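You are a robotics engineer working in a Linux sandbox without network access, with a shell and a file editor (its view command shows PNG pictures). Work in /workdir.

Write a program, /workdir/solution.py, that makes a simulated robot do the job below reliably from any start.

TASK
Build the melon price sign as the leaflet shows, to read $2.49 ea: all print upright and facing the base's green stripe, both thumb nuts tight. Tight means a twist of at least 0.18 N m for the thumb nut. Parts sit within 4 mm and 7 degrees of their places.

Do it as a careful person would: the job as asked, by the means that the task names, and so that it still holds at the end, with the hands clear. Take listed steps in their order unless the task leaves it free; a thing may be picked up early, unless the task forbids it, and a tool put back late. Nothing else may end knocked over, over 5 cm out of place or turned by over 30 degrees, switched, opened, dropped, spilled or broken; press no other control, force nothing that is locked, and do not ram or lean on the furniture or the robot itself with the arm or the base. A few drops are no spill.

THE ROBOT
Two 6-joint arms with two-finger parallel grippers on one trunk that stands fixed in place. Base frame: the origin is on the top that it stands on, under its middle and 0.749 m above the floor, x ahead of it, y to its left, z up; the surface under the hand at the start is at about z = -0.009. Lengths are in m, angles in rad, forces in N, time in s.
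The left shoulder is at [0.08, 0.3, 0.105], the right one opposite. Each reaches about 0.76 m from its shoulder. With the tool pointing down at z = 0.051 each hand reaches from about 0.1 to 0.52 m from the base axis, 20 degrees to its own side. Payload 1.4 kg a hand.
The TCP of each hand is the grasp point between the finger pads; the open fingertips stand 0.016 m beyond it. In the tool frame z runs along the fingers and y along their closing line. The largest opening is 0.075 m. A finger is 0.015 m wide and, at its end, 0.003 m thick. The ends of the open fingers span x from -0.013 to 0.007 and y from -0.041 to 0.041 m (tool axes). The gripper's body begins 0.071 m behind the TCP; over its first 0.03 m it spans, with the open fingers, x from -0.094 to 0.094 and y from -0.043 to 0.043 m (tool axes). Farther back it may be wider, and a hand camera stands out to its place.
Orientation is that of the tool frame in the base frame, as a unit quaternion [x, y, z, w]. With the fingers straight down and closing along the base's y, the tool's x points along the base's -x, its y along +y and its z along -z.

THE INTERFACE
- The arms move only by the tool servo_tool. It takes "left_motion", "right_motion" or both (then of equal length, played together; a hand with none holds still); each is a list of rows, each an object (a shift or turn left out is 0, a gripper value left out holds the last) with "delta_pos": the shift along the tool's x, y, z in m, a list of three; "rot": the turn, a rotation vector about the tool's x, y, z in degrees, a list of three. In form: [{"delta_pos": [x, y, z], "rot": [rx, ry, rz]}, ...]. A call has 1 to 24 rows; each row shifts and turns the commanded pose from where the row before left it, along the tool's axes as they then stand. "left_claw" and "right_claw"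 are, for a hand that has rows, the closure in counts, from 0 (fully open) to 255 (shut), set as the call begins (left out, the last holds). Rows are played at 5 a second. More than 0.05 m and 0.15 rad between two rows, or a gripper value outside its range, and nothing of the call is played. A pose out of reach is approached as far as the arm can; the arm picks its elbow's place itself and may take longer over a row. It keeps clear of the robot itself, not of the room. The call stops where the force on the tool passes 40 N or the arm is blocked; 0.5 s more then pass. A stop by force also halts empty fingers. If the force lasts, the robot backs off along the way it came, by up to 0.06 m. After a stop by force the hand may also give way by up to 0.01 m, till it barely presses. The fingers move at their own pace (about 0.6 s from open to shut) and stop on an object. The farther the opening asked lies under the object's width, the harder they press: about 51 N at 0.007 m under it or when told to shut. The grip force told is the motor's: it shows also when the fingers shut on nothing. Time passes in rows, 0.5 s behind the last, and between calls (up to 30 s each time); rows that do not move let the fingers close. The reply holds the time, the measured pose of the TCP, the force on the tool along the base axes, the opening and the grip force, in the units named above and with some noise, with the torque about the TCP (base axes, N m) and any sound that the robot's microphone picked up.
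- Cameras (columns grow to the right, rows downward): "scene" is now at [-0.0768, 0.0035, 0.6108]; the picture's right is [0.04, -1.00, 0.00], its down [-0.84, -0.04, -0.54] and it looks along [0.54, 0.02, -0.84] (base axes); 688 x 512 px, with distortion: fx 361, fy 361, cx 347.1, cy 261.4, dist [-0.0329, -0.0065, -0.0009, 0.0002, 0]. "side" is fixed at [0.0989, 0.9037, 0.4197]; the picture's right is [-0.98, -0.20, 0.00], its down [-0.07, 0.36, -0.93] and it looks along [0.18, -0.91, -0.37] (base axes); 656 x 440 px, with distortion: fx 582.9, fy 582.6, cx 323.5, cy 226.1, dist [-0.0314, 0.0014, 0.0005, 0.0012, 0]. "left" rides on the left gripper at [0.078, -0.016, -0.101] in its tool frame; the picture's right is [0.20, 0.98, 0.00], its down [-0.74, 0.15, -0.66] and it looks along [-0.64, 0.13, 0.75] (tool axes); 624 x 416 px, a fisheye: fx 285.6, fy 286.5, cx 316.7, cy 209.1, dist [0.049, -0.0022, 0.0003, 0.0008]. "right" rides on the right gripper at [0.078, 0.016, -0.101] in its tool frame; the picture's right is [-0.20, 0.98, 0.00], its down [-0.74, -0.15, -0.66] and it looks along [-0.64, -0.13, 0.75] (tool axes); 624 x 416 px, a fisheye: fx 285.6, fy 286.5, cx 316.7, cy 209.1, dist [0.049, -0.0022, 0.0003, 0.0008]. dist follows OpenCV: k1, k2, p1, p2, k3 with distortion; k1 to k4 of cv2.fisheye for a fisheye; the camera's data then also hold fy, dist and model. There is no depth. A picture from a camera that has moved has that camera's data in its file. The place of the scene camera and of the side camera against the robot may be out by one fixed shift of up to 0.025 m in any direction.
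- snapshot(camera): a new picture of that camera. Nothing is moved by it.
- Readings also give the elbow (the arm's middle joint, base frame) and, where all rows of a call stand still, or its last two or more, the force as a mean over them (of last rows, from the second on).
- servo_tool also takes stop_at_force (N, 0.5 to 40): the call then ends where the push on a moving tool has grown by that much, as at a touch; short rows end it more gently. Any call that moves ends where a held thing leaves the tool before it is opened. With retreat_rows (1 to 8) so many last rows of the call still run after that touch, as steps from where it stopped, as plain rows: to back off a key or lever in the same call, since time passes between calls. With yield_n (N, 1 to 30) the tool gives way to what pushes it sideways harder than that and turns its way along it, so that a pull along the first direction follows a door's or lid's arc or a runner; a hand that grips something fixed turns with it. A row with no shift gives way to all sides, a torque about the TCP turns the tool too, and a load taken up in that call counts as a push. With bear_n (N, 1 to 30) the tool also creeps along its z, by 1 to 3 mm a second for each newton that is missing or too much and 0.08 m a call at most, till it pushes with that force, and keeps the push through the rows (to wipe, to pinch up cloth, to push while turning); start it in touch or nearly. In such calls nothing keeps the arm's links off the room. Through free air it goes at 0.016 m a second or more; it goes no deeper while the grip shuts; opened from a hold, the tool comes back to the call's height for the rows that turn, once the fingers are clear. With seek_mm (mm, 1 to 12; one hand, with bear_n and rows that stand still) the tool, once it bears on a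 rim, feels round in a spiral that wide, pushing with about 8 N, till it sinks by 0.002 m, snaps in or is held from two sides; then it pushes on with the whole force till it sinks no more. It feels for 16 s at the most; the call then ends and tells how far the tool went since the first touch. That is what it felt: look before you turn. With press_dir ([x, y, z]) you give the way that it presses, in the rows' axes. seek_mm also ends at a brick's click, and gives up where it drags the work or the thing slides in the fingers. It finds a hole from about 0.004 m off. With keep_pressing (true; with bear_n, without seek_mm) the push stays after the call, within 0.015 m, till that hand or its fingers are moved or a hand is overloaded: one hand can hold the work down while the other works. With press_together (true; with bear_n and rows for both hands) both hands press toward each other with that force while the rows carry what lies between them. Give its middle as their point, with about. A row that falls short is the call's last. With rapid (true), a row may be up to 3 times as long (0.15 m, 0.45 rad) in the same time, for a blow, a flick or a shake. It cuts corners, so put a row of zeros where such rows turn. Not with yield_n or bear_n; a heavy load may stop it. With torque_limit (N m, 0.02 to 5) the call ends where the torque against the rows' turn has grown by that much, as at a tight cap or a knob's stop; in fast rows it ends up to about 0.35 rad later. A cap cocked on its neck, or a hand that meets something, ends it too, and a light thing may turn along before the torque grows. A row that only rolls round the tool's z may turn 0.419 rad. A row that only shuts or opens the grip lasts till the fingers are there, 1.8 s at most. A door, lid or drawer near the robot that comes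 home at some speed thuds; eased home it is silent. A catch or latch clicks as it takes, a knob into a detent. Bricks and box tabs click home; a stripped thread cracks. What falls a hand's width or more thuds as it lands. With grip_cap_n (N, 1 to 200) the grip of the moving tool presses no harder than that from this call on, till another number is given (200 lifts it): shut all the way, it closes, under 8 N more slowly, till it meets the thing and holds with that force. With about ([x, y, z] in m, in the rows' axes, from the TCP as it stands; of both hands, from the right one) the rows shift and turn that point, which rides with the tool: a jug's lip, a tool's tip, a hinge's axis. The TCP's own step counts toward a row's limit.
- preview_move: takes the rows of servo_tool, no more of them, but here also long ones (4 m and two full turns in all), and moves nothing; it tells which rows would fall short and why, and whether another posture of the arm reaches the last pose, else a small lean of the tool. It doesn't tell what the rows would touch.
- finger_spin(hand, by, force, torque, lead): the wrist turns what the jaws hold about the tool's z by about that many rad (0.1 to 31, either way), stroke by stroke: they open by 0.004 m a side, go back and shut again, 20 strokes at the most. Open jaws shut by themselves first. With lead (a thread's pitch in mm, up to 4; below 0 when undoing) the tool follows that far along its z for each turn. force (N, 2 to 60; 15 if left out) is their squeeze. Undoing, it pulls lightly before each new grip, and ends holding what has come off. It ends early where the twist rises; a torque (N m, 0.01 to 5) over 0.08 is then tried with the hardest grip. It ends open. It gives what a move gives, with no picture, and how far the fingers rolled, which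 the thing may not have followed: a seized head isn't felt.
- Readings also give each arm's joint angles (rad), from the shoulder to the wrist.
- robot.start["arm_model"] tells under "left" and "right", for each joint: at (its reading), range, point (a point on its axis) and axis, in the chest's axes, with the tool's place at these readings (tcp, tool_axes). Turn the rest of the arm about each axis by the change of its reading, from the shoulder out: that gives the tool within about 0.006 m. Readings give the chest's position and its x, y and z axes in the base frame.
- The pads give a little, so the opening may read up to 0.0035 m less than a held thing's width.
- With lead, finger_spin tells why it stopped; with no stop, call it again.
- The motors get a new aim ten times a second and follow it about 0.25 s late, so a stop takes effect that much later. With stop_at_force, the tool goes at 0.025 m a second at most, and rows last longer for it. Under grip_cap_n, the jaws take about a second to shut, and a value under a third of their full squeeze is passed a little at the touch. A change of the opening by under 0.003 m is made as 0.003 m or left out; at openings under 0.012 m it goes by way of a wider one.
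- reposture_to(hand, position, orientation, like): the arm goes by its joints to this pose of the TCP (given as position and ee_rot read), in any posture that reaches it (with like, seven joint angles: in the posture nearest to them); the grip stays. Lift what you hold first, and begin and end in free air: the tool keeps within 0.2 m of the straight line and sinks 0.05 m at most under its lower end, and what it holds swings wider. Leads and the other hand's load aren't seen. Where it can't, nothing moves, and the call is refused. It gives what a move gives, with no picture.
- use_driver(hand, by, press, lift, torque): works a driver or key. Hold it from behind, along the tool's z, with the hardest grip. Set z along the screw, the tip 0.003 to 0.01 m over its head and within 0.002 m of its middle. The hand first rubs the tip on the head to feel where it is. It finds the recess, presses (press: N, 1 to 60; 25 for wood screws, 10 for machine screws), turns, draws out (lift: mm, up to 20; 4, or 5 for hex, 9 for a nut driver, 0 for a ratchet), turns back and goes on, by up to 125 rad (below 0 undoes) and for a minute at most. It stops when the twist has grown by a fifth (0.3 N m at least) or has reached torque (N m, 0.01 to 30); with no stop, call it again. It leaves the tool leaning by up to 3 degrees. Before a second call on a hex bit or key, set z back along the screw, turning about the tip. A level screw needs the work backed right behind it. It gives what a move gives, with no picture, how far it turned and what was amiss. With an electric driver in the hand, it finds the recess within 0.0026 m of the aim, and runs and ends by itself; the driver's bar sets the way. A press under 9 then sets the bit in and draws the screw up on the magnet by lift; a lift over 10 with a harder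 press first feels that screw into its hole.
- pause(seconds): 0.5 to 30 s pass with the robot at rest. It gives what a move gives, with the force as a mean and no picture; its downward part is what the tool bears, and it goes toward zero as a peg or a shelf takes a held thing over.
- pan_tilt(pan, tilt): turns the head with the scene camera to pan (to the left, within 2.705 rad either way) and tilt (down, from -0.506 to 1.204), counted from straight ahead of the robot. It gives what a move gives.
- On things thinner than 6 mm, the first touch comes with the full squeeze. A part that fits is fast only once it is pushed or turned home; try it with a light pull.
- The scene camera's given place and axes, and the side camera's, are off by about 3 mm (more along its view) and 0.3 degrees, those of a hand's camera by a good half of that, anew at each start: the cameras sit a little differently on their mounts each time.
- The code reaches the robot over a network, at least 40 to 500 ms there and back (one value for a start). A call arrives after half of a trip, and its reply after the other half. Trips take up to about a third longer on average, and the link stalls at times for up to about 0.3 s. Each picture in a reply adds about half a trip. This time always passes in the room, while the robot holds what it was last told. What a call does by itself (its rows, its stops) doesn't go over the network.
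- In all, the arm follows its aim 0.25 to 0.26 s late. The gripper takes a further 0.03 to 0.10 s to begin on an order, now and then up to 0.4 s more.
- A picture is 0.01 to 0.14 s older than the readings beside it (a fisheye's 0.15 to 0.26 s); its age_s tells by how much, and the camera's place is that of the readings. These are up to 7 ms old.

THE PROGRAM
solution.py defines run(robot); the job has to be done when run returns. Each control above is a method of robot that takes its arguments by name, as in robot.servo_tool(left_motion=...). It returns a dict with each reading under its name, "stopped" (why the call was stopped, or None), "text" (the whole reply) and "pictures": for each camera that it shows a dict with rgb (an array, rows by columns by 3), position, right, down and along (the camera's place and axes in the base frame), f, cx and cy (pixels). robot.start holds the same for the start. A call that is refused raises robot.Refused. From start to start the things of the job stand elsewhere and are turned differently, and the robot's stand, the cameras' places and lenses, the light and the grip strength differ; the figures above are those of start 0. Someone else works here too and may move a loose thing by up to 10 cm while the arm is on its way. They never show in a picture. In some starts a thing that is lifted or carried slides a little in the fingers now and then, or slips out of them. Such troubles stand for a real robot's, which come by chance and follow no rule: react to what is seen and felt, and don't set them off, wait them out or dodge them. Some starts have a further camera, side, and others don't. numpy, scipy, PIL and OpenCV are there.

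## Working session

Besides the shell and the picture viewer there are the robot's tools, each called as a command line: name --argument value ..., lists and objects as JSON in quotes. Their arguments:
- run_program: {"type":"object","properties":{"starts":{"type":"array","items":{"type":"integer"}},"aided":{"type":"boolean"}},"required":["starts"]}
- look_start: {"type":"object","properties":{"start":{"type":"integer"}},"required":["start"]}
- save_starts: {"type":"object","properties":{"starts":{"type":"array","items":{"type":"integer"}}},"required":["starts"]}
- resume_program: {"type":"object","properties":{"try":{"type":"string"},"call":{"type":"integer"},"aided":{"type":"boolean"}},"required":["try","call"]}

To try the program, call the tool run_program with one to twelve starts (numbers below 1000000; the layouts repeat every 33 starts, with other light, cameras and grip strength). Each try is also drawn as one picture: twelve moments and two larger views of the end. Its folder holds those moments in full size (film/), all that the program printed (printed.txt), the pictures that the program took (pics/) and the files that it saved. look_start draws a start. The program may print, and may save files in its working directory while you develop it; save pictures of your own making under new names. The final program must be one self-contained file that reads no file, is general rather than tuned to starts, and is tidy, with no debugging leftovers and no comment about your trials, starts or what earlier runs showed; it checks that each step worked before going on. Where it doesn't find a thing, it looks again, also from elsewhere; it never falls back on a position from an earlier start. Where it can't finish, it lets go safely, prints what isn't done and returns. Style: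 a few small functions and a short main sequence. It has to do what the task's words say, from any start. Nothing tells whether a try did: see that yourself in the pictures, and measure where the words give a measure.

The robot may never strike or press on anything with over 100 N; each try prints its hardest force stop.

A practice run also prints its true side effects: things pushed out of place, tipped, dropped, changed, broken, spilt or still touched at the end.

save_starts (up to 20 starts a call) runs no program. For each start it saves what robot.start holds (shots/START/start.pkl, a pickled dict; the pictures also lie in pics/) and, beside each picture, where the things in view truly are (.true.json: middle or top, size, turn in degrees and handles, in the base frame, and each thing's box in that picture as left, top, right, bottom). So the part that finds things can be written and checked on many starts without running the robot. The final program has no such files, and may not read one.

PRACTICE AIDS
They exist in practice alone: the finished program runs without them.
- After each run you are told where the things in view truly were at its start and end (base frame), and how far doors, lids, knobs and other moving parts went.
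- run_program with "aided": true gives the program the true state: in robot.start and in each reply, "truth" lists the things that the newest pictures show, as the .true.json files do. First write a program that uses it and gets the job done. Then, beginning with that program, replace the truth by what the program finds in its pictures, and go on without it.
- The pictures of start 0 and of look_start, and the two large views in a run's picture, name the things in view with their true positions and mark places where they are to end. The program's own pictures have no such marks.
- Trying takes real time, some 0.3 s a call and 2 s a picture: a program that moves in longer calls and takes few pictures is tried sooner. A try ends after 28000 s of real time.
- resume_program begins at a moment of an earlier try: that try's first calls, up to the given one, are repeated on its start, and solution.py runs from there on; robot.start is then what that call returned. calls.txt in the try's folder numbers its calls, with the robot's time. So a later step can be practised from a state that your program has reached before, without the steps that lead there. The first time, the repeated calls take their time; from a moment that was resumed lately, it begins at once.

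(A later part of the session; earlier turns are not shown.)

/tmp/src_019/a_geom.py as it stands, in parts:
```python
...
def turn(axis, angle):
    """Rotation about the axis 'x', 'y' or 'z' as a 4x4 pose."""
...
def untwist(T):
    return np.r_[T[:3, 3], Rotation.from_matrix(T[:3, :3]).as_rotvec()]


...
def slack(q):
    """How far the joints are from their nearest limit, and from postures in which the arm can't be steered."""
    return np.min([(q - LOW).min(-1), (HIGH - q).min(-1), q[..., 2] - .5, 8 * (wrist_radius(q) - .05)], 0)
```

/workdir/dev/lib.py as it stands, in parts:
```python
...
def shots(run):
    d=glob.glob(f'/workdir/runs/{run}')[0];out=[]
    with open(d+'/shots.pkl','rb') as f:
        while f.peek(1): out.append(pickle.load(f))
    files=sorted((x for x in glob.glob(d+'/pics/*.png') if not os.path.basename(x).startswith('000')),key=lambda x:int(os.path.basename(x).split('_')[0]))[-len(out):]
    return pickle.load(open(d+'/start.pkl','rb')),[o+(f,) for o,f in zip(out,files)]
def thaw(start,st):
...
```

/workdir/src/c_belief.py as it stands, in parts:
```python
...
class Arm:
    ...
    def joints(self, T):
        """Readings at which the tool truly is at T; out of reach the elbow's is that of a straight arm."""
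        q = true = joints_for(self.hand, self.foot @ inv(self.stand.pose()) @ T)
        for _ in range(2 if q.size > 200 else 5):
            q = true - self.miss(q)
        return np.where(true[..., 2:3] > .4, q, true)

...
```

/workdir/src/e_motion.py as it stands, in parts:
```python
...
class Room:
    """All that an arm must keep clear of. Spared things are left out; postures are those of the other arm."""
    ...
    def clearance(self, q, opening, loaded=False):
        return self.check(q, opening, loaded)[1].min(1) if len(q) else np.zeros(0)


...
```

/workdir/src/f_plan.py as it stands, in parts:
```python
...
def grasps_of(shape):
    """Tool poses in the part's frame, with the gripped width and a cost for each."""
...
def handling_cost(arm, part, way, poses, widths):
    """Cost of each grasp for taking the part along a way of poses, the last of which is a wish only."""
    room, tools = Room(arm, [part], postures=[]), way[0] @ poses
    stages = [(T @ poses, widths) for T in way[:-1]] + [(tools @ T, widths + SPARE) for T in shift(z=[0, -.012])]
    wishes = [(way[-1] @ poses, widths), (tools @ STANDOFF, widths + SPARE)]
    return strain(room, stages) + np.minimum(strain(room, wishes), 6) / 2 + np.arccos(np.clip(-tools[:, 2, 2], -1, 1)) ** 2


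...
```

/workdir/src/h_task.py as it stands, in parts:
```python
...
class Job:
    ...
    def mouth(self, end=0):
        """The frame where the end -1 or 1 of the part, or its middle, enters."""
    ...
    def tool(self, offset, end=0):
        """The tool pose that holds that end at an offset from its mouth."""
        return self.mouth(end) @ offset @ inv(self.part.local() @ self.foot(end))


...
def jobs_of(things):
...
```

```bash
cd /workdir && for s in 101 115 120; do echo == $s; awk '/PLAN star/{f=1} f' runs/024_start$s/log.txt | grep -v "  pic" | cut -c1-150 | head -42; done
```

```text
== 101
2432 PLAN star topper call 1686 [('left', [-0.015, 0.04], -53)] 0.21
2442    moved leaflet [16.  26.3  9.  25.4] [  6.9  -5.1   0.    0.   -0.  -24.7]
2459 GRIP 3.20
2465    moved leaflet [ 9.6 30.7  9.3 29.8] [  3.7   4.5   0.    0.   -0.  -20.2]
2465 PLAN star topper call 1708 [('left', [-0.015, 0.04], -51)] 0.09
2471    .. [-0.5 -0.  17.1] [-0.5 -0.1 17.6] [-1.8, 4.3, -3.0]
2481    moved leaflet [ 5.  15.   4.2 13.6] [-0.1 -0.5  0.  -0.   0.  55.1]
2483    moved star topper [19.9 41.9 11.3 41.6] [-5.   0.5 -2.1 12.7 67.4  5.9]
2483    .. [-5.2  0.4 15.5] [-5.2  0.4 15. ] [-1.6, 3.8, -2.7]
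2494    .. [ 3.9 -4.7  8. ] [ 3.4 -4.9 13. ] [1.3, -4.5, 1.8]
2494 STEP -1
2501    .. [ 3.9 -5.7  6.6] [ 3.3 -5.8 12. ] [-2.6, 0.6, 0.7]
2507    moved leaflet [ 5.5  9.8  5.3 11.8] [ -0.1   2.5   0.    0.   -0.  -36.4]
2509    .. [ 3.7 -5.8  6.6] [ 3.1 -5.8 12. ] [-5.5, 3.4, 0.6]
2516    .. [ 3.6 -5.6  4.3] [ 3.  -5.6  9.5] [-2.9, 0.3, 1.2]
2523    .. [ 3.7 -5.5  4.4] [ 3.1 -5.5  9.6] [-2.8, -0.4, 2.0]
2523 down 1.00
2529    .. [ 3.9 -5.3  4.4] [ 3.3 -5.2  9.7] [-1.1, -2.2, 4.4]
2529 down -1.00
2534    .. [ 4.  -5.2  4.4] [ 3.4 -5.1  9.7] [-1.0, -2.1, 5.9]
2541    .. [ 3.9 -5.9  3.5] [ 3.3 -5.9  8.6] [-0.8, -2.8, 3.7]
2549    .. [ 3.9 -5.8  3.4] [ 3.3 -5.8  8.5] [-1.0, -2.4, 2.7]
2556    .. [ 4.  -5.7  3.4] [ 3.4 -5.7  8.5] [-0.2, -3.1, 3.5]
2564    .. [ 4.  -5.8  3.5] [ 3.4 -5.8  8.6] [-2.2, -3.3, 2.5]
2564 down 1.00
2569    .. [ 4.  -5.7  3.5] [ 3.4 -5.7  8.6] [-0.5, -2.8, 3.5]
2569 down -1.00
2574    .. [ 4.1 -5.6  3.5] [ 3.5 -5.6  8.7] [-0.5, -3.9, 4.6]
2582    .. [ 4.  -5.7  3.5] [ 3.5 -5.7  8.7] [-1.3, -3.1, 3.9]
2589    .. [ 4.  -5.7  3.5] [ 3.4 -5.6  8.7] [-1.0, -3.2, 3.1]
2597    .. [ 4.  -6.   3.8] [ 3.4 -6.   8.9] [-1.9, -0.4, 1.2]
2604    .. [ 4.  -5.9  3.7] [ 3.4 -5.9  8.9] [-0.9, -3.0, 3.2]
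2604 down 1.00
2609    .. [ 3.9 -5.9  3.7] [ 3.4 -5.9  8.9] [-2.1, -2.4, 2.6]
2609 down -1.00
2615    .. [ 3.7 -5.6  4.6] [ 3.2 -5.6  9.9] [-1.2, -4.4, 4.1]
2622    .. [ 4.  -5.7  5. ] [ 3.4 -5.8 10.2] [-3.2, 1.0, 2.3]
2630    .. [ 3.8 -5.7  5. ] [ 3.2 -5.8 10.2] [-3.6, 0.7, 0.7]
2637    .. [ 3.9 -5.9  5.1] [ 3.3 -6.  10.3] [-1.8, -2.1, 3.8]
2644    .. [ 4.1 -5.5  5.1] [ 3.6 -5.5 10.4] [-2.3, -2.0, 3.8]
2644 down 1.00
2650    .. [ 4.4 -5.4  4.9] [ 3.8 -5.4 10.3] [-1.8, -2.0, 5.2]
== 115
2187 PLAN star topper call 1709 [('left', [-0.015, 0.04], -53)] 0.22
2195    moved leaflet [15.8 26.5 12.3 25.5] [ 12.2  -8.4   0.    0.   -0.  -60.9]
2210 GRIP 3.40
2216    moved leaflet [14.  29.8 10.  30.5] [-3.2  2.4 -0.  -0.   0.  15.5]
2216 PLAN star topper call 1732 [('left', [-0.015, 0.04], -51)] 0.08
2223    .. [1.9 0.7 9. ] [1.9 0.6 9.3] [1.4, -1.4, 0.3]
2232    .. [-0.6  0.4  9.7] [-0.6  0.3  9.4] [1.7, -0.3, 0.9]
2241    .. [ 3.6 -3.2 12.5] [ 3.1 -3.2 17.5] [3.1, -4.3, 2.2]
2241 STEP -1
2247    .. [ 3.4 -6.4  9.7] [ 2.8 -6.6 15. ] [-3.4, 3.0, 0.3]
2253    .. [ 3.4 -5.6 10.5] [ 2.8 -5.7 15.9] [-1.9, -0.7, 4.2]
2253 SETBACK the star topper is caught on the way to its seat
2264 PLAN star topper call 1768 [('left', [-0.014, 0.04], -50), ('right', [0.0, 0.013], 180), ('left', [-0.015, 0.04], -53)] 5.23
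2274    moved leaflet [16.3 25.  15.7 32.4] [-6.4 -8.4 -0.   0.   0.  98.9]
2296 GRIP 3.40
2300 PLAN star topper call 1793 [('right', [0.0, 0.013], 178), ('left', [-0.015, 0.04], -53)] 1.94
2313    moved leaflet [ 9.  24.   8.9 24.8] [-3.7  2.3  0.   0.   0.  22.4]
2328 GRIP 3.40
2332 PLAN star topper call 1818 [('left', [-0.015, 0.039], -51)] 0.08
2343    moved leaflet [ 8.4 13.6  6.9 13.6] [-2.1 -3.6  0.   0.  -0.  -5.4]
2343    .. [ 5.  -0.8 14.1] [ 5.  -0.8 15. ] [-2.3, 4.6, -3.2]
2354    moved cross bar [ 8.  17.9  6.6 15.1] [-0.2 -3.  -0.1  1.2  0.6 23.5]
2356    moved star topper [16.  35.4 10.3 36.3] [-3.9  0.2 -2.1 12.3 44.5  4.1]
2356    .. [ 2.8  1.6 11.3] [ 2.8  1.1 11.4] [-3.0, 4.1, -2.5]
2364    moved cross bar [ 9.1 20.3  6.4 21.1] [ -1.    1.    0.   -5.2   4.1 -11. ]
2366    moved star topper [12.2 39.1 12.1 37.8] [-2.1  0.5  0.3  8.2 44.7  3.9]
2366    .. [ 2.1 -4.5  7.4] [ 1.8 -3.7 11.5] [1.7, -3.7, 1.4]
2366 STEP -1
2371    moved base [30.2 83.9 29.5 83.5] [-5.1  3.7 -0.  -0.   0.  -0.2]
2372    moved base [ 68.6 150.7  44.6 153.1] [ 4.8 -1.9  0.  -0.  -0.   5.2]
2372    .. [  6.  -10.2   7.2] [  5.3 -10.5  12.7] [-2.4, -0.5, 0.3]
2377    moved base [32.3 83.4 31.5 82.7] [-4.2  2.5 -0.  -0.   0.  -9.7]
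2379    .. [ 7.5 -9.6  6.6] [ 6.9 -9.7 12.2] [-3.9, 2.0, 1.2]
2385    .. [  6.5 -10.1   5.6] [  5.9 -10.3  10.9] [-2.4, -2.1, 0.7]
2392    .. [  4.4 -10.1   6.3] [  3.8 -10.3  11.7] [-1.5, -4.7, 2.8]
2392 down 1.00
2396    .. [ 4.8 -9.9  6.3] [  4.2 -10.1  11.8] [-3.7, -0.5, 2.0]
2403    .. [ 3.4 -9.5  4.2] [ 2.8 -9.6  9.3] [-2.5, -3.0, 2.6]
2409    .. [ 2.9 -9.2  4.5] [ 2.3 -9.2  9.6] [-2.3, -2.0, 5.0]
2416    .. [ 2.6 -9.1  4.6] [ 2.1 -9.1  9.7] [-4.6, 2.6, 1.4]
2422    .. [ 2.5 -9.   4. ] [ 2. -9.  9.] [-5.3, 3.4, 1.1]
2422 down 1.00
== 120
2134 PLAN star topper call 1821 [('left', [0.0, 0.04], -53)] 0.21
2145    moved leaflet [22.6 33.5 16.3 31.1] [ 14.1  -6.5   0.    0.   -0.  -88.2]
2155    moved leaflet [ 8.4 24.6  7.  23.5] [ 5.7 -3.5  0.  -0.   0.   9.1]
2158 GRIP 3.40
2163    moved leaflet [20.9 33.3  9.4 33.6] [-1.8  6.4 -0.   0.   0.  26.3]
2163 SETBACK no grasp for the star topper
2180 PLAN star topper call 1847 [('left', [0.001, 0.04], -50), ('right', [0.0, 0.013], -160), ('left', [-0.015, 0.04], -53)] 5.87
2191    moved leaflet [10.4 16.2  9.1 16. ] [ 1.3 -9.1 -0.  -0.   0.  31.4]
2209 GRIP 3.40
2213 PLAN star topper call 1873 [('right', [0.001, 0.014], -161), ('left', [-0.015, 0.04], -53)] 2.14
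2225    moved leaflet [14.9 22.2 11.6 21.5] [-9.2 -3.8 -0.  -0.   0.  14.4]
2238 GRIP 3.40
2242 PLAN star topper call 1897 [('left', [-0.016, 0.039], -50)] 0.10
2252    .. [ 0.5  3.4 17.2] [ 0.5  3.7 17.7] [-0.2, 1.6, 0.1]
2260    .. [ 0.6  3.3 17. ] [ 0.6  3.5 17.4] [-0.9, 0.0, -0.1]
2268    .. [ 5.9 -4.3  7.7] [ 5.4 -4.6 12.8] [0.0, -2.5, 0.5]
2268 STEP -1
2274    .. [ 5.4 -5.2  4. ] [ 4.8 -5.3  9.2] [-1.0, -1.3, 1.0]
2279    .. [ 5.1 -5.1  4.5] [ 4.5 -5.1  9.8] [-1.2, -2.7, 2.6]
2285    .. [ 5.1 -5.2  4.3] [ 4.5 -5.3  9.6] [-5.4, 2.4, -0.9]
2290    .. [ 5.4 -4.9  4.4] [ 4.8 -4.9  9.8] [-1.1, -4.0, 2.5]
2290 down 1.00
2294    .. [ 5.4 -4.9  4.4] [ 4.8 -5.   9.8] [-4.1, 1.5, 1.3]
2294 down -1.00
2298    .. [ 5.4 -4.9  4.4] [ 4.8 -5.   9.8] [-2.9, -1.3, 2.4]
2304    .. [ 5.2 -5.   4. ] [ 4.6 -5.1  9.2] [-2.2, -2.0, 1.4]
2310    .. [ 5.  -4.9  4. ] [ 4.4 -5.   9.2] [-1.7, -3.7, 2.7]
2315    .. [ 5.2 -5.5  4.7] [ 4.6 -5.7 10.1] [-4.1, 0.2, 1.7]
2320    .. [ 5.2 -5.3  4.7] [ 4.6 -5.4 10. ] [-2.8, -1.8, 1.6]
2320 down 1.00
2324    .. [ 5.4 -5.2  4.6] [ 4.8 -5.3  9.9] [-1.7, -3.0, 3.1]
2324 down -1.00
2328    .. [ 5.4 -5.2  4.6] [ 4.8 -5.3  9.9] [-1.2, -3.5, 3.2]
2332    moved leaflet [7.7 9.3 7.3 9.9] [ -0.8 -14.   -0.    0.   -0.  -49.4]
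2334    .. [ 5.3 -5.6  4.8] [ 4.7 -5.8 10.2] [-4.3, -0.9, 0.5]
2339    .. [ 5.2 -5.4  4.9] [ 4.6 -5.5 10.2] [-1.9, -2.9, 2.7]
2345    .. [ 5.  -5.4  5.1] [ 4.4 -5.5 10.4] [-0.8, -4.9, 4.1]
2350    .. [ 5.2 -5.3  5.1] [ 4.6 -5.5 10.4] [-4.1, -2.3, 2.6]
2350 down 1.00
2354    .. [ 4.8 -5.3  4.9] [ 4.2 -5.4 10.2] [-1.2, -2.7, 1.6]
2354 down -1.00
2358    .. [ 4.8 -5.2  4.8] [ 4.2 -5.3 10.1] [-0.3, -3.9, 5.4]
```

```bash
cd /workdir/dev && for s in 101 115 120; do awk '/PLAN star/{f=1} f' ../runs/024_start$s/log.txt | grep -B1 -A2 -m1 "STEP" | cut -c1-100; awk '/PLAN star/{exit} /  pic/{l=$0} END{print l}' ../runs/024_start$s/log.txt | cut -c1-60; done; cat show.py
```

```text
2494    .. [ 3.9 -4.7  8. ] [ 3.4 -4.9 13. ] [1.3, -4.5, 1.8]
2494 STEP -1
2499   pic 486 l [-1.2 -0.8  0. ] mepanel:1/4 rtopper:16/19 leaflet:3/8
2501   pic 487 r [ 0.  -0.  -0.1] base:15/19 rtopper:35/44
2432   pic 475 r [ 0. -0. -0.] base:19/19
2241    .. [ 3.6 -3.2 12.5] [ 3.1 -3.2 17.5] [3.1, -4.3, 2.2]
2241 STEP -1
2245   pic 496 l [-1.4 -1.2  0.3] rtopper:18/18
2247   pic 497 r [-0.1  0.1  0. ] base:17/17 rtopper:35/36
2187   pic 485 r [ 0.1  0.  -0.2] base:17/18
2268    .. [ 5.9 -4.3  7.7] [ 5.4 -4.6 12.8] [0.0, -2.5, 0.5]
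2268 STEP -1
2272   pic 528 l [-0.3 -0.7  0.1] rtopper:17/17 leaflet:4/9
2274   pic 529 r [-0.  0.  0.] base:16/18 rossbar:8/24 rtopper:34/40 leaflet:0/4
2134   pic 504 l [ 0.  0. -0.] base:22/23
from lib import *
os.system('rm -f /workdir/view/g.png')
# show.py run k cols pics... ; k>2 crops round the tool
run,k,cols=sys.argv[1],int(sys.argv[2]),int(sys.argv[3]);start,S=shots(run);ims=[]
for a in sys.argv[4:]:
    n,*name=a.split(':');h,st,tr,f=S[int(n)-1];cell=thaw(start,st);p=photo_of(cell,h,f)
    if not os.environ.get('PRE'):
        p.match_all()
    im=overlay(p,k)
    if k>2:
        X=p.arm.pose()@[0,0,.035,1] if not name else cell.things[name[0]].pose()@[*(np.array(eval(name[1]))/1000 if len(name)>1 else (0,0,0)),1]
        u=p.pixels(X[None,:3])[0][0]*k;im=cv2.getRectSubPix(im,(560,480),(int(u[0])-.5,int(u[1])-.5))
    im=im[::-1,::-1].copy();cv2.putText(im,n+h[0],(5,20),0,.7,(255,0,0),2);ims.append(im)
save('g.png',mont(ims,cols))
```

```bash
cd /workdir/dev && cat > s1.py <<'E'
from lib import *
for run,n0,n1 in [('024_start101',475,487),('024_start115',485,497),('024_start120',504,529)]:
    start,S=shots(run);cell=thaw(start,S[n1-1][1]);a=cell.arms[0];job=jobs_of(cell.things)[-1]
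    print(run,'mouth',untwist(job.mouth()),'q',a.q)
    for end in(-1,1):
        for t in (0,.07,.14,.22):
            q=a.joints(job.tool(turn('y',t*end),end));print('  ',end,t,q,'%.2f gap %.1f'%(slack(q),1000*Room(a,postures=[]).clearance(q[None],.004)[0]))
    cell=thaw(start,S[n0-1][1]);job=jobs_of(cell.things)[-1];poses,widths,costs=grasps_of(STAR)
    for a in cell.arms:
        c=handling_cost(a,job.part,job.way(),poses,widths)
        print(a.hand,[((poses[k]@PAD)[[0,1,2],3].round(3).tolist(),round(widths[k],3),np.round(poses[k][:3,2],2).tolist(),round(c[k],1)) for k in np.argsort(c)[:4] if c[k]<99])
E
python s1.py; python show.py 024_start101 1 2 486 487
```

```text
024_start101 mouth [ 0.34 -0.23  0.15 -0.    0.   -1.41] q [-0.97  0.42  1.37  0.19 -0.39 -0.07]
   -1 0 [-0.99  0.66  0.84  0.71 -0.31 -0.15] 0.34 gap 11.2
   -1 0.07 [-0.98  0.56  1.06  0.53 -0.34 -0.14] 0.56 gap 0.8
   -1 0.14 [-0.97  0.48  1.23  0.36 -0.36 -0.11] 0.73 gap -9.4
   -1 0.22 [-0.96  0.42  1.39  0.18 -0.39 -0.09] 0.89 gap -15.7
   1 0 [-0.99  0.66  0.84  0.71 -0.31 -0.15] 0.34 gap 11.2
   1 0.07 [-1.    0.82  0.5   0.96 -0.28 -0.17] -0.00 gap 23.0
   1 0.14 [-0.99  0.98  0.24  1.21 -0.32 -0.28] -0.26 gap 3.6
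   1 0.22 [-1.    0.98  0.24  1.28 -0.29 -0.29] -0.26 gap -4.7
left [([-0.015, 0.0, 0.04], np.float64(0.004), [0.79, 0.0, -0.61], np.float64(3.5)), ([0.0, 0.0, 0.04], np.float64(0.004), [0.79, 0.0, -0.61], np.float64(6.3))]
right [([0.0, 0.006, 0.04], np.float64(0.056), [0.0, 0.42, -0.91], np.float64(0.2)), ([0.0, 0.0, 0.04], np.float64(0.056), [0.0, 0.42, -0.91], np.float64(0.2)), ([0.0, -0.006, 0.04], np.float64(0.056), [0.0, 0.42, -0.91], np.float64(0.2)), ([0.0, 0.006, 0.04], np.float64(0.056), [0.0, 0.34, -0.94], np.float64(0.3))]
024_start115 mouth [ 0.28 -0.27  0.15  0.   -0.   -1.53] q [-1.09  0.48  1.3   0.23 -0.4  -0.22]
   -1 0 [-1.11  0.74  0.73  0.78 -0.33 -0.29] 0.23 gap 11.2
   -1 0.07 [-1.1   0.62  0.98  0.58 -0.35 -0.28] 0.48 gap 0.9
   -1 0.14 [-1.09  0.54  1.16  0.4  -0.38 -0.26] 0.66 gap -9.5
   -1 0.22 [-1.08  0.48  1.33  0.22 -0.4  -0.23] 0.83 gap -16.6
   1 0 [-1.11  0.74  0.73  0.78 -0.33 -0.29] 0.23 gap 11.2
   1 0.07 [-1.11  0.99  0.24  1.12 -0.33 -0.27] -0.26 gap 16.1
   1 0.14 [-1.12  0.99  0.24  1.19 -0.3  -0.28] -0.26 gap 4.2
   1 0.22 [-1.13  0.99  0.24  1.27 -0.27 -0.29] -0.26 gap -1.4
left [([-0.015, 0.0, 0.04], np.float64(0.004), [0.79, 0.0, -0.61], np.float64(4.0))]
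right [([0.0, 0.006, 0.04], np.float64(0.056), [0.0, 0.5, -0.87], np.float64(0.3)), ([0.0, 0.0, 0.04], np.float64(0.056), [0.0, 0.5, -0.87], np.float64(0.3)), ([0.0, -0.006, 0.04], np.float64(0.056), [0.0, 0.5, -0.87], np.float64(0.3)), ([0.0, 0.006, 0.04], np.float64(0.056), [0.0, 0.42, -0.91], np.float64(0.3))]
024_start120 mouth [ 0.28 -0.25  0.15 -0.    0.   -1.6 ] q [-1.03  0.49  1.26  0.38 -0.54 -0.23]
   -1 0 [-1.06  0.77  0.64  0.95 -0.43 -0.32] 0.14 gap 19.2
   -1 0.07 [-1.04  0.64  0.91  0.74 -0.47 -0.3 ] 0.41 gap 8.7
   -1 0.14 [-1.03  0.56  1.1   0.56 -0.5  -0.27] 0.60 gap -1.9
   -1 0.22 [-1.02  0.48  1.28  0.38 -0.54 -0.24] 0.78 gap -13.7
   1 0 [-1.06  0.77  0.64  0.95 -0.43 -0.32] 0.14 gap 19.2
   1 0.07 [-1.09  0.98  0.24  1.21 -0.37 -0.35] -0.26 gap 18.5
   1 0.14 [-1.1   0.98  0.24  1.28 -0.34 -0.37] -0.26 gap 7.8
   1 0.22 [-1.12  0.98  0.24  1.35 -0.3  -0.38] -0.26 gap 4.1
left [([-0.015, 0.0, 0.04], np.float64(0.004), [0.79, 0.0, -0.61], np.float64(3.8)), ([0.0, 0.0, 0.04], np.float64(0.004), [0.79, 0.0, -0.61], np.float64(6.1)), ([0.0, 0.006, 0.04], np.float64(0.056), [0.0, 0.99, 0.13], np.float64(8.6)), ([0.0, 0.0, 0.04], np.float64(0.056), [0.0, 0.99, 0.13], np.float64(8.8))]
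right [([0.0, 0.006, 0.04], np.float64(0.056), [0.0, 0.42, -0.91], np.float64(0.2)), ([0.0, 0.0, 0.04], np.float64(0.056), [0.0, 0.42, -0.91], np.float64(0.2)), ([0.0, -0.006, 0.04], np.float64(0.056), [0.0, 0.42, -0.91], np.float64(0.2)), ([0.0, 0.006, 0.04], np.float64(0.056), [0.0, 0.5, -0.87], np.float64(0.3))]
```

View /workdir/view/g.png

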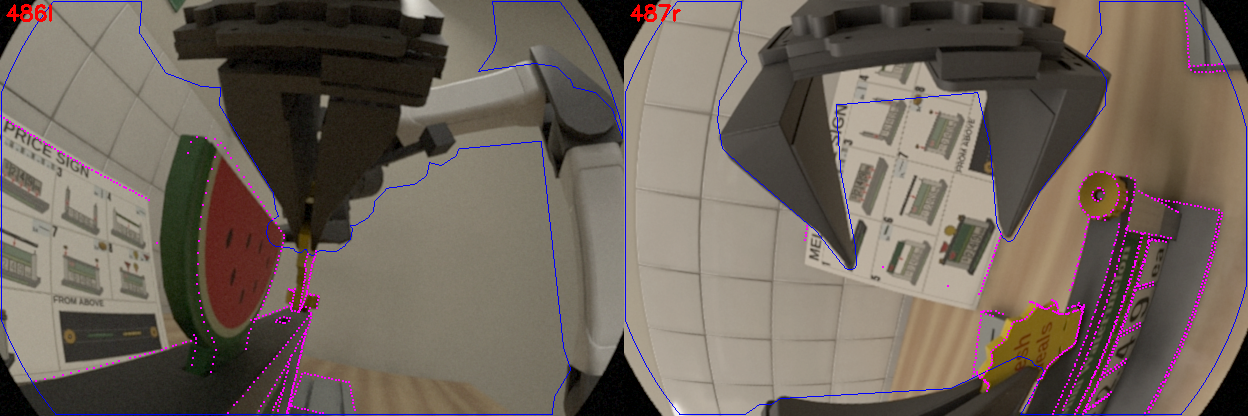

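```bash
cd /workdir && awk '/PLAN name panel/{f=1} /PLAN cross/{exit} f' runs/024_start121/log.txt | grep -v "moved leaflet" | awk '/  pic/{printf "%s%s ", $3, $4; for(i=5;i<=NF;i++) if($i ~ /mepanel/) printf "%s ", substr($i,9); next} {print}' | sed 's/  */ /g' | cut -c1-135 | head -130
```

```text
1128 PLAN name panel call 808 [('right', [0.045, 0.026], -35)] 0.23
237r 238r 239r 240r 1153 GRIP 3.60
241r 22/26 1159 PLAN name panel call 828 [('right', [0.044, 0.024], -35)] 0.11
242r 23/26 1166 .. [ 6.7 -4.4 26.4] [ 6.7 -1.8 29.8] [1.7, 2.3, 0.9]
243r 22/26 244l 26/30 1176 .. [ 6. -4.6 22.8] [ 6.5 -1.8 29.5] [0.9, 2.8, 1.1]
245r 22/25 246l 24/28 1187 .. [-4.6 4.8 19.9] [-4.4 2.1 10.3] [1.6, 4.2, 1.3]
1187 STEP 1
247r 21/25 248l 26/32 1192 .. [-2.2 1.8 14.4] [-2.3 0.6 3.6] [1.8, 2.9, 1.8]
1192 down 1.00
249r 20/25 250l 28/34 1198 .. [-1.2 0. 12.6] [-1.4 -0.2 1.4] [2.0, 3.3, 0.7]
1198 down -1.00
251r 21/24 252l 31/35 1204 .. [-1.2 0.3 9.5] [-1.4 0.2 -1.8] [2.2, 2.6, 1.4]
1204 down -3.00
253r 21/24 254l 30/37 1209 .. [-1.3 -0.4 8.3] [-1.2 -0.3 -3.5] [0.2, 2.6, 0.6]
1209 STEP -1
255r 19/22 256l 34/37 1216 .. [1.4 0.2 3.8] [ 1.1 -0.1 -8.1] [1.8, 3.1, 0.2]
1216 down 1.00
257r 18/21 258l 35/38 1222 .. [ 1.5 -0. 0.9] [ 0.9 -0. -11.2] [1.1, 1.1, -0.6]
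1222 down -1.00
259r 17/20 260l 35/38 1228 .. [ 1.5 -0.1 -2. ] [ 1.2 -0.1 -13.9] [1.4, 3.1, 1.2]
1228 down -3.00
261r 16/20 262l 35/38 1233 .. [ 1.8 -0.1 -1.6] [ 1.1 -0.1 -14.2] [1.6, 3.6, 2.0]
1233 down -5.00
263r 17/20 264l 33/38 1239 .. [ 1.7 -0.3 -2.9] [ 1.2 -0.2 -15.6] [0.3, 1.9, 0.8]
1239 down -7.00
265r 15/19 266l 35/38 1245 .. [ 2.2 -0.8 -5.8] [ 1.1 -0.4 -17.8] [-0.5, -1.0, -0.5]
1247 push -23.77 [ 1.2 -0. -20.6]
267r 13/17 268l 32/36 1251 .. [ 1.8 -0.8 -19.5] [ 2. 0. -21.4] [-1.8, -2.2, -2.2]
1253 push -35.77 [ 0.4 -1.1 -31.6]
269r 9/12 270l 31/34 1257 .. [ 0.3 -0.9 -31. ] [ 0.3 -0.4 -31.6] [-0.2, 0.5, 0.5]
1259 push -39.77 [ 0.6 0.3 -36.4]
271r 8/11 1263 moved name panel [14. 34.4 12.7 34.2] [ 0.1 -1. -0.2 -20.3 14.4 9.4]
272l 30/34 1263 .. [ 0.6 -2.8 -34.3] [ 0.7 -0.3 -38.3] [-0.1, 0.4, 0.4]
1265 push -43.77 [ 0.8 -1.2 -41.1]
273r 8/12 274l 30/33 1269 .. [ 0.7 -1.3 -42.2] [ 0.7 -0.6 -40.2] [-2.3, -3.6, -2.5]
1271 push -47.77 [ -0.7 -1.2 -45.2]
275r 6/11 276l 29/32 1275 .. [ -0.1 -1.7 -45.4] [ -0.9 -0.6 -45.8] [1.8, 2.8, 0.3]
1277 push -51.77 [ -1. -1.8 -46.4]
277r 6/10 278l 29/33 1280 .. [ -0. -1.7 -45. ] [ -1.6 -0.6 -46.6] [0.9, 3.6, 1.2]
1282 push -55.77 [ -1.6 -1.1 -46.6]
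279r 5/10 280l 28/33 1286 .. [ 0.6 -1.8 -45. ] [ -2.1 -0.7 -47.2] [0.2, 1.0, 2.6]
281r 6/11 282l 30/33 1292 .. [ 0.1 -1.8 -44.5] [ -2.2 -0.5 -46.7] [-1.5, -2.2, -2.9]
1294 push -49.62 [ -0.5 -2.3 -45.8]
283r 6/11 284l 29/32 1297 .. [ -0.2 -1.9 -44.6] [ -1.5 -0.8 -46.6] [1.5, 3.2, 0.3]
1300 push -53.62 [ -2.1 -1.9 -46.2]
285r 6/10 286l 29/32 1303 .. [ 0.2 -2.7 -43.4] [ -3.1 -0.6 -48. ] [0.0, 2.5, 2.8]
287r 6/10 288l 29/32 1309 .. [ 0.3 -2.9 -43. ] [ -3. -0.6 -47.9] [-1.7, -1.3, -2.9]
1312 push -49.45 [ 0.1 -1.1 -44.5]
289r 6/11 290l 27/33 1315 .. [ 0.1 -2.6 -43.8] [ -1. -0.4 -44.8] [-1.9, -1.9, -1.3]
1318 push -53.45 [ -1.2 -1. -44.8]
291r 6/11 292l 29/32 1321 .. [ 0.3 -2.2 -44.5] [ -1.2 -0.5 -45.4] [1.3, 1.5, 3.6]
293r 6/11 294l 29/32 1327 .. [ 0. -2.5 -44.4] [ -1.7 -0.5 -45.4] [-1.2, -0.6, -0.6]
1329 push -48.92 [ -0.9 -1.3 -44.8]
295r 6/11 296l 30/32 1332 .. [ 0.1 -2.4 -44.3] [ -2. -0.4 -46. ] [1.6, 3.2, 1.8]
1334 push -52.92 [ -0.4 -1. -45.6]
297r 5/10 298l 27/32 1338 .. [ -0.1 -2.3 -43.6] [ -1.7 -0.4 -47.8] [1.6, 3.8, 3.2]
299r 5/10 300l 28/32 1344 .. [ -0. -2.5 -43.4] [ -1.4 -0.3 -47.6] [-0.2, 0.3, -0.9]
1346 push -49.52 [ 1.7 -1.3 -45. ]
301r 6/11 302l 29/32 1350 .. [ 0.7 -2.9 -43.6] [ 0.7 -0.5 -44.7] [-2.1, -2.3, -1.1]
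1352 push -53.52 [ 0.6 -1.9 -44.6]
303r 6/11 304l 29/32 1356 .. [ 0.4 -2.7 -44.1] [ 0.6 -0.3 -45. ] [-0.2, 0.9, 2.3]
305r 6/11 306l 29/32 1361 .. [ 0.4 -2.7 -44.1] [ 0.3 -0.4 -44.9] [-1.2, -0.1, -1.0]
1364 push -48.50 [ 0. -3.1 -44.1]
307r 6/11 308l 29/32 1367 .. [ 0.4 -2.5 -44.1] [ 0.3 -0.3 -44. ] [-0.8, -3.5, -1.5]
1369 push -52.50 [ -0.4 -2.5 -44.9]
309r 8/11 310l 29/32 1373 .. [ 0.3 -2.1 -44.1] [ -0.1 -0.5 -45.1] [-1.5, -5.0, -0.7]
311r 7/11 312l 30/32 1379 .. [ 0.3 -2.2 -44. ] [ -0.1 -0.5 -45.1] [0.1, 0.7, 0.1]
1381 push -48.54 [ 1.2 1.1 -45.2]
313r 4/10 314l 30/32 1385 .. [ 0.4 -2.5 -43.8] [ 0.2 -0.7 -45.9] [1.5, 4.2, 1.3]
1387 push -52.54 [ -0.1 0.1 -44.6]
315r 5/10 1391 moved post 1 [12.5 37. 6.3 33.7] [ -0.1 -0.6 -0. -20.9 -12.6 12.2]
316l 29/32 1391 .. [ 0.3 -2.6 -44.6] [ 0. -0.4 -46. ] [1.2, 3.2, 1.9]
317r 4/10 318l 30/32 1396 .. [ 0.1 -2.6 -44.7] [ -0.2 -0.4 -45.9] [-0.9, -1.6, -2.2]
1396 SETBACK the name panel sticks
319r 4/10 1413 PLAN name panel call 1032 [('right', [0.045, 0.024], -34)] 0.11
1418 moved name panel [26.1 32.3 25.8 32.4] [ 6.5 -0.6 -31.5 -9.7 -69.6 -4.1]
320r 20/32 1418 .. [ 11.4 -1.2 -19.8] [10. -2.6 2. ] [-1.6, -3.7, -2.8]
321r 22/32 1428 moved cross bar [7.4 9.8 5.5 9.3] [-4.9 -4.3 -0. -0. 0. 0.5]
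322l 19/47 1428 .. [ 11.4 -1.3 -21.8] [10.2 -2.9 0.4] [-2.3, -3.9, -2.5]
1436 moved cross bar [20.1 39.4 5.2 38.6] [ 4.5 4.2 -0. 0. 0. 0. ]
323r 15/33 324l 13/37 1438 .. [-2.4 2.2 17.1] [-2.5 1.6 6.9] [1.9, 3.2, 2.1]
1438 STEP 1
325r 15/33 326l 14/39 1446 .. [-2.1 0.2 13.2] [-2.2 0.1 2.5] [2.1, 3.1, 1.9]
1446 down 0.48
327r 17/33 328l 15/39 1451 .. [-1.9 0.5 10.7] [-2.1 0.7 0.1] [2.6, 3.7, 1.7]
1451 down -1.52
329r 16/32 330l 15/39 1457 .. [-2. -0.3 9.1] [-2.4 -0.3 -2.3] [2.0, 2.2, 1.4]
1457 down -3.52
331r 17/32 332l 18/39 1462 .. [-1.8 0. 6.9] [-1.8 0.1 -4.2] [2.2, 3.3, 1.8]
1462 STEP -1
333r 17/31 334l 16/41 1468 .. [ 2.1 -0.1 3.3] [ 1.9 -0.5 -8.2] [2.5, 3.2, 1.4]
1468 down 1.00
335r 17/30 336l 14/43 1473 .. [2.3 0.3 0.2] [ 2. -0.1 -11.1] [1.7, 3.3, 1.5]
1473 down -1.00
337r 16/30 338l 17/43 1479 .. [ 0.9 -0.1 -2.5] [ 0.5 -0.5 -14.8] [1.8, 1.7, 0.7]
1479 down -3.00
339r 17/30 340l 17/45 1484 .. [ 1.7 -0.5 -4.5] [ 1.5 -0.3 -14.5] [1.4, 3.1, 1.2]
1487 push -21.47 [ 1.3 0.4 -18.3]
1488 moved name panel [12.5 27.5 10.2 23.6] [-3.7 0.1 -7.4 3.5 79.2 2.3]
341r 21/23 1491 moved name panel [27.6 44.8 25.7 44.1] [ -3.3 -0.7 -8.8 -14.6 -5.6 -5.2]
1491 moved nut 2 [ 6. 12.5 5.9 12.5] [-3.7 -3.8 0. -0. 0. 0.2]
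342l 26/44 1491 .. [ -6.4 -0.4 -24.3] [ -7.4 -0.2 -42.9] [-1.3, -2.0, -2.8]
1494 push -45.64 [ -1.1 0.7 -43.4]
1495 moved name panel [17.4 22.8 9. 22.1] [-1.6 0.3 9.3 9.5 18.3 7.7]
343r 19/22 1497 moved name panel [29.1 43.7 22.2 43. ] [ 1.5 -0.8 -8.4 -8.2 4. 8.9]
344l 29/43 1497 .. [ -1.3 -1.3 -38.1] [ -1.6 2.4 -46.3] [-2.1, -3.4, -2.8]
1500 push -49.64 [ -1.4 -0.2 -46.1]
1501 moved name panel [15.5 24.6 10.6 21.7] [-6.4 1.6 9.6 24.4 73.3 5.6]
345r 19/21 1503 moved name panel [29.1 39.8 21.8 42.3] [ 8.6 0.8 -10.7 12.5 -66.2 -2.3]
346l 29/42 1503 .. [ 0.8 1.3 -44.9] [ 0.4 3.8 -50. ] [-1.8, -2.9, -3.2]
1506 push -53.64 [ -5.1 -1.2 -48.5]
1507 moved name panel [13.9 26.4 12.3 25.6] [-3.6 -1.1 -4.6 -7.9 70. 1.3]
347r 19/25 1509 moved name panel [25.3 36.8 22.8 33.7] [ 9.9 1.1 -13.9 15.7 -126.8 1.7]
348l 20/33 1509 .. [ 1.3 0.2 -70. ] [ 1.7 -2.1 -64. ] [1.4, 3.9, 1.0]
1512 push -71.00 [ -3.6 1.7 -70. ]
349r 5/16 1516 moved name panel [14.6 27.6 11.5 27.6] [ 1.7 -0. -2.3 2.4 -9.4 3.1]
350l 19/27 1516 .. [ -2.1 2.3 -73.2] [ -1.5 1.4 -72.3] [2.3, 3.1, 1.7]
351r 9/16 352l 19/30 1521 .. [ -5.4 2.1 -73.4] [ -4.8 -0.7 -68.7] [1.3, 2.9, 1.1]
1521 SETBACK the name panel sticks
353r 8/15 1540 PLAN name panel call 1127 [('right', [0.043, 0.094], -37), ('left', [-0.045, 0.026], -60), ('right', [0.045, 0.026], -35
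1547 moved name panel [16.8 33.6 16.3 34.6] [ -5.4 0.9 8.1 2.6 54.4 -17.2]
354r 23/34 1558 moved cross bar [ 4.7 15.9 4.5 15.7] [-0.3 1.3 0. -0. 0. -0.6]
1558 moved nut 2 [ 5.7 11.4 3.6 10.5] [ 3.6 3.3 0. 0. 0. 14.7]
355l 2/30 356l 2/29 357l 3/25 358l 7/26 1583 GRIP 2.30
359l 1/24 1587 PLAN name panel call 1159 [('left', [-0.064, 0.032], -57), ('right', [0.045, 0.026], -35)] 1.80
360l 1/24 361r 22/32 362r 19/34 1612 moved name panel [15.6 34.4 14.4 34.8] [5.5 0.2 2.7 0.7 1.9 4. ]
363r 25/34 364r 23/31 1626 GRIP 3.00
365r 12/29 1631 PLAN name panel call 1192 [('right', [0.04, 0.024], -37)] 0.10
366r 15/30 1641 .. [ 3. -2.2 24.1] [ 2.2 0.1 27.5] [-0.7, -4.4, 0.7]
367r 18/32 368l 17/44 1654 .. [ 2. -3.3 12.8] [ 0.9 -3.7 12.1] [-1.5, -3.2, 0.4]
```

```bash
cd /workdir/dev && python show.py 024_start121 1 2 279 280 320 322 && cp ../view/g.png ../view/h.png && python show.py 024_start121 4 3 "266:name panel:(-105,0,5)" "280:name panel:(-105,0,15)" "280:name panel:(105,0,15)"
```

```text
(no output)
```

View /workdir/view/h.png

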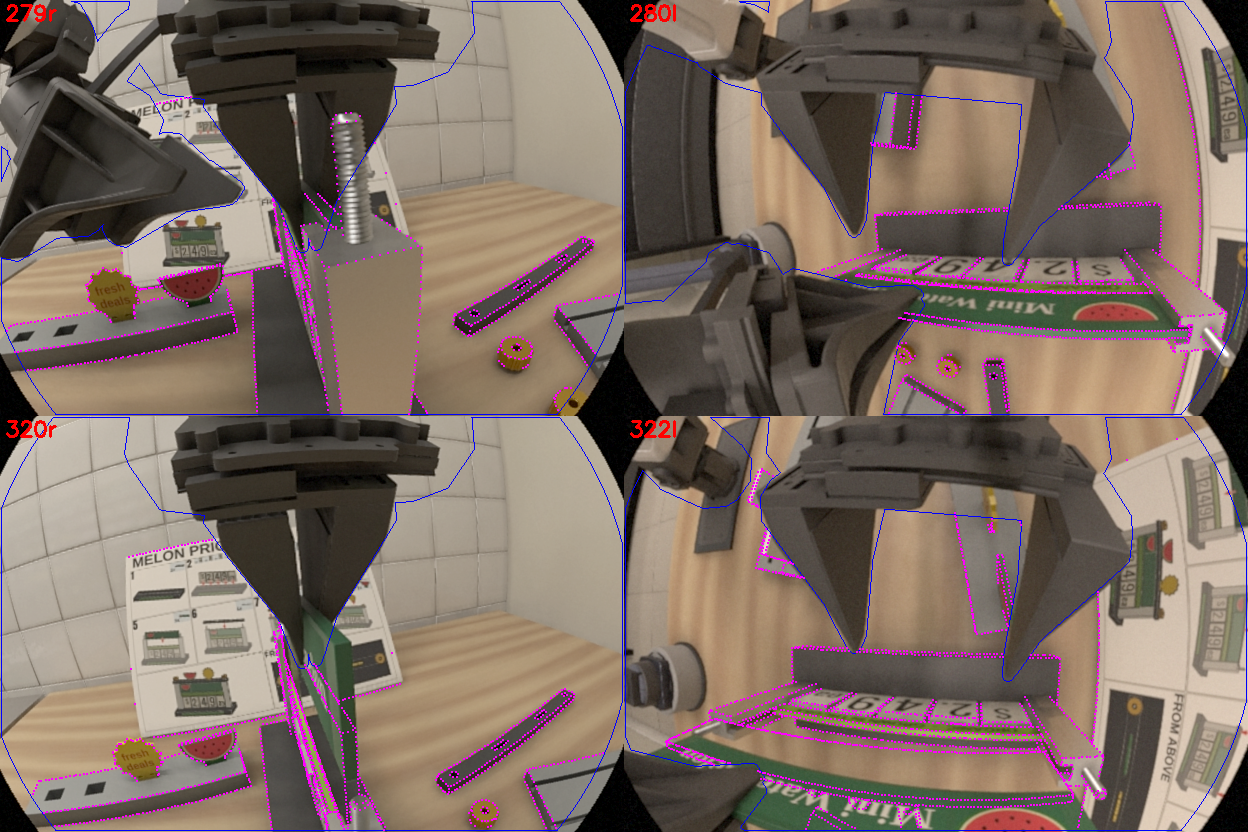

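View /workdir/view/g.png

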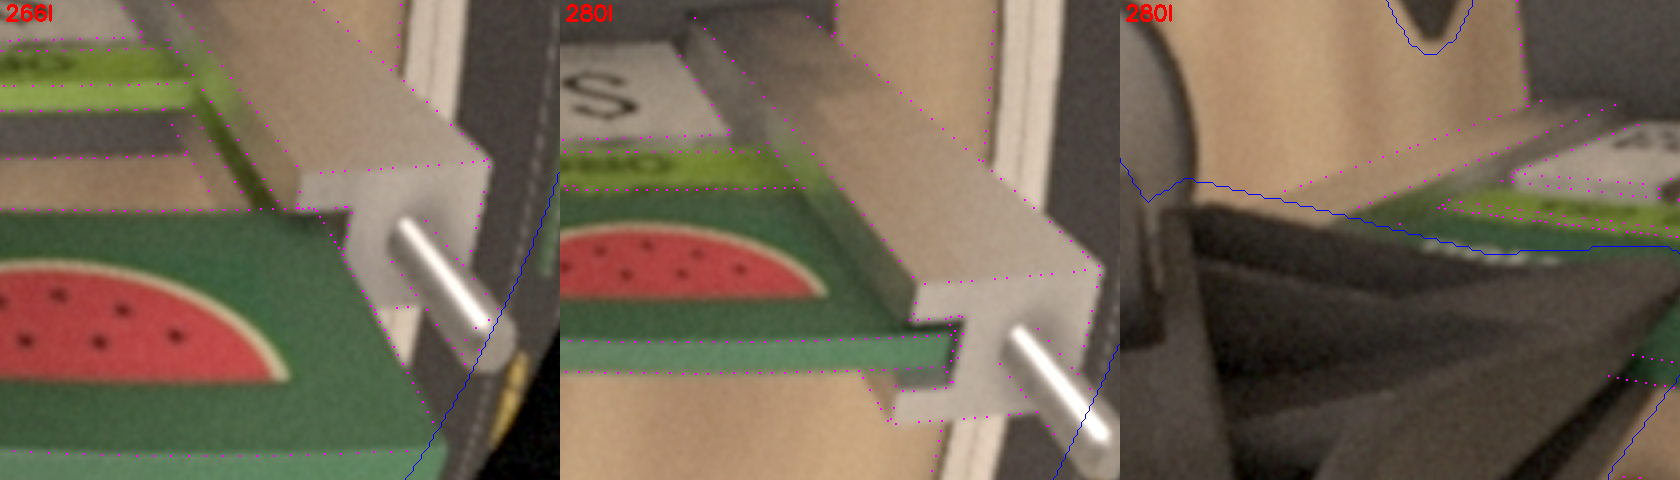

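```bash
cd /workdir && awk '/PLAN name panel/{f=1} /PLAN cross/{exit} f' runs/024_start121/log.txt | grep -v "moved leaflet" | awk '/  pic/{printf "%s%s ", $3, $4; for(i=5;i<=NF;i++) if($i ~ /mepanel/) printf "%s ", substr($i,9); next} {print}' | sed 's/  */ /g' | cut -c1-110 | tail -n +131 | grep -v " down " | tail -42; grep -h -B6 -A3 "did not stay" runs/024_start104/log.txt | cut -c1-130
```

```text
1805 choose panel holder 3 [96.2 96.1 96. 0. ]
1805 choose leaflet 7 [86.2 83.7 0. ]
1805 choose cross bar 2 [93.8 93.7 0. ]
1805 choose nut 1 2 [87.9 87.6 0. ]
1805 choose nut 2 2 [81.1 78.3 0. ]
402l 20/36 403l 19/33 1851 choose name panel 22 [0]
1851 PLAN name panel call 1321 [('right', [0.014, 0.035], -30)] 0.11
405r 19/26 1860 .. [ 4. -4.4 16.7] [ 3.9 -4.6 19.1] [-1.3, -5.2, -4.9]
406r 20/26 407l 20/39 1870 .. [ 4.6 -4. 17.1] [ 5.3 -4.8 20.4] [-2.8, -3.9, -2.5]
408r 11/26 409l 18/42 1880 .. [-6. 3.8 17.2] [-5.2 2.1 8.1] [2.7, 1.6, 1.5]
1880 STEP 1
410r 12/26 411l 22/44 1887 .. [-3.5 1.4 13. ] [-2.5 1.2 1.9] [3.1, 4.5, 2.1]
412r 14/26 413l 21/42 1895 .. [-4.6 -0.7 20.5] [-3.7 -1. 6.8] [-1.5, -3.3, -2.9]
414r 13/26 415l 19/45 1901 .. [-3.7 -0.2 12.7] [-2.8 -0.3 0.8] [1.7, 2.0, 0.8]
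416r 13/26 417l 21/44 1906 .. [-3.6 -0.3 12.7] [-2.8 -0.1 0.8] [2.0, 2.0, 0.9]
418r 14/24 419l 20/45 1912 .. [-2.9 1.7 9.2] [-2.1 0.2 -5.3] [2.2, 3.4, 1.4]
1912 STEP -1
420r 12/24 421l 20/44 1920 .. [1.8 0.4 2. ] [ 2.7 0.4 -9.4] [-0.8, -0.4, -3.1]
422r 14/25 423l 21/44 1926 .. [ 3.1 0.1 -2.2] [ 4.3 -0.6 -9.2] [2.2, 3.5, 0.9]
424r 18/26 425l 17/42 1931 .. [ 4.2 -0.7 -4. ] [ 5.4 -0.5 -12.8] [1.5, 2.5, 0.9]
1934 push -20.39 [ 3.9 -2.7 -17.6]
1935 moved name panel [18.6 25.5 17.6 22.4] [ -1.6 -0.3 -9.3 -16.8 4.2 -7. ]
426r 14/22 427l 15/42 1938 .. [ 2.5 -2.2 -25.4] [ 3.6 -2.6 -28.2] [-3.0, -1.9, -2.7]
1940 push -38.75 [ 0.9 -2.4 -35. ]
428r 15/22 1944 moved panel holder [11.4 17. 10. 16.1] [ 1.7 9. -0. -0. -0. -0.2]
429l 11/40 1944 .. [ 1.1 -2.1 -36. ] [ 2.2 -1.9 -33.6] [0.4, 0.5, 1.6]
1946 push -42.75 [ 1.1 -1. -46.8]
1948 moved post 2 [ 6.9 19.8 4.5 23.6] [-0.6 0.7 1. 9.7 10. -5.1]
1948 moved nut 1 [ 4.2 9.6 2.4 11.1] [ 1. -1.8 0. -0. -0. 7.1]
430r 15/22 431l 15/35 1950 .. [ 2. -0.9 -50.2] [ 3.4 -1.3 -44.3] [2.5, 3.6, 1.1]
1953 push -51.27 [ 0.6 -2.2 -52.1]
432r 9/21 1956 moved name panel [20.5 32.4 17.7 34.5] [-3.3 -0.5 7.8 0.1 30.3 -2.2]
433l 22/34 1956 .. [ -3.9 -3.1 -41.9] [ -2.5 -3.6 -47.6] [2.8, 3.4, 0.9]
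1959 push -55.27 [ -1.3 -3. -52.8]
434r 14/20 435l 17/31 1963 .. [ -0.6 -4.4 -50.2] [ 0.1 -1. -54.7] [0.1, 2.1, 1.4]
1965 push -59.27 [ -0.6 -2.8 -52.5]
436r 14/20 437l 18/31 1969 .. [ -0.9 -3.9 -50.3] [ 0. -1.7 -53.5] [-1.4, -2.0, -0.5]
438r 12/20 439l 14/31 1975 .. [ -1.3 -4.3 -50.3] [ -0.5 -2.8 -53.1] [0.4, 0.2, -0.6]
1981 moved panel holder [ 4.4 10.3 3.6 11.2] [-0.3 -8.4 0. 0. -0. -5.7]
440r 1984 moved post holder [ 6.3 10. 3.2 9.4] [-0.9 2.2 -0. -0. -0. 25.1]
441l 13/27 1984 .. [ -0.7 -1.5 -49.1] [ 0.2 -1.9 -48.8] [0.6, -1.0, -2.4]
1984 SITS [ -0.7 -1.5 -49.1] [ 0.2 -1.9 -48.8]
1181   pic 335 l [ 0.1 -0.6  0.4] base:13/13 mepanel:7/14
1182   pic 336 r [ 0. -0. -0.] base:19/20 instrip:0/6 mepanel:26/30
1182    .. [  3.6  -0.5 -49.4] [  1.4   2.1 -46.4] [-1.5, 0.2, 1.2]
1188   pic 337 l [0.1 0.  0.1] base:16/16 mepanel:5/17 instrip:1/11
1189   pic 338 r [ 0.1 -0.  -0. ] base:19/20 mepanel:5/24 instrip:0/7
1189    .. [  1.4   2.8 -48.7] [  2.1   1.  -49. ] [-1.0, -0.8, -2.6]
1189 SETBACK the name panel did not stay in its place
1259 choose base 2 [79.9 79.6  0. ]
1259 choose tile holder 3 [89.8 89.7  0. ]
1259 choose post holder 3 [77.5 77.3  0. ]
```

```bash
cd /workdir/dev && python show.py 024_start104 1 2 335 336 337 338; awk '/PLAN name panel/{f=1} /SETBACK/{if(f)exit} f' ../runs/024_start104/log.txt | grep -E "\.\.|moved [pnb]" | cut -c1-90 | tail -14
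```

```text
1136    .. [  1.3  -0.3 -41.5] [  0.6   0.4 -36.4] [-0.9, 1.2, 4.8]
1140    .. [  1.1  -0.6 -41.4] [  0.6   0.5 -36.5] [-0.9, 1.5, -1.6]
1145    .. [  0.5   0.1 -41. ] [  0.2  -0.1 -39.9] [1.3, -1.0, 1.0]
1148    moved base [40.2 90.6 31.1 91. ] [-0.1 -0.6  0.   0.   0.   0.7]
1150    .. [  0.7   0.5 -41.6] [  0.1   0.6 -39.5] [1.9, -1.1, 4.7]
1154    .. [  0.9   0.5 -42.3] [  0.1   1.3 -39.5] [1.5, 0.3, 5.9]
1159    .. [  0.7   0.4 -42.2] [ -0.    1.2 -39.5] [-1.0, 1.1, -1.2]
1164    .. [  1.4  -0.6 -44.8] [ -0.5   0.4 -46. ] [-2.0, 1.5, -1.6]
1169    .. [  2.2   0.3 -48. ] [ -0.1   1.1 -46.4] [-1.3, 0.8, 1.2]
1174    .. [  2.7  -0.2 -48.6] [  0.4   0.2 -47.1] [-2.4, 1.5, 5.0]
1178    moved name panel [13.7 30.8 12.9 30. ] [ 0.6  0.9 -0.4 19.3  7.4  8.2]
1178    .. [  3.7  -0.1 -49.4] [  1.3   1.4 -46.6] [-2.8, 1.3, 6.9]
1182    .. [  3.6  -0.5 -49.4] [  1.4   2.1 -46.4] [-1.5, 0.2, 1.2]
1189    .. [  1.4   2.8 -48.7] [  2.1   1.  -49. ] [-1.0, -0.8, -2.6]
```

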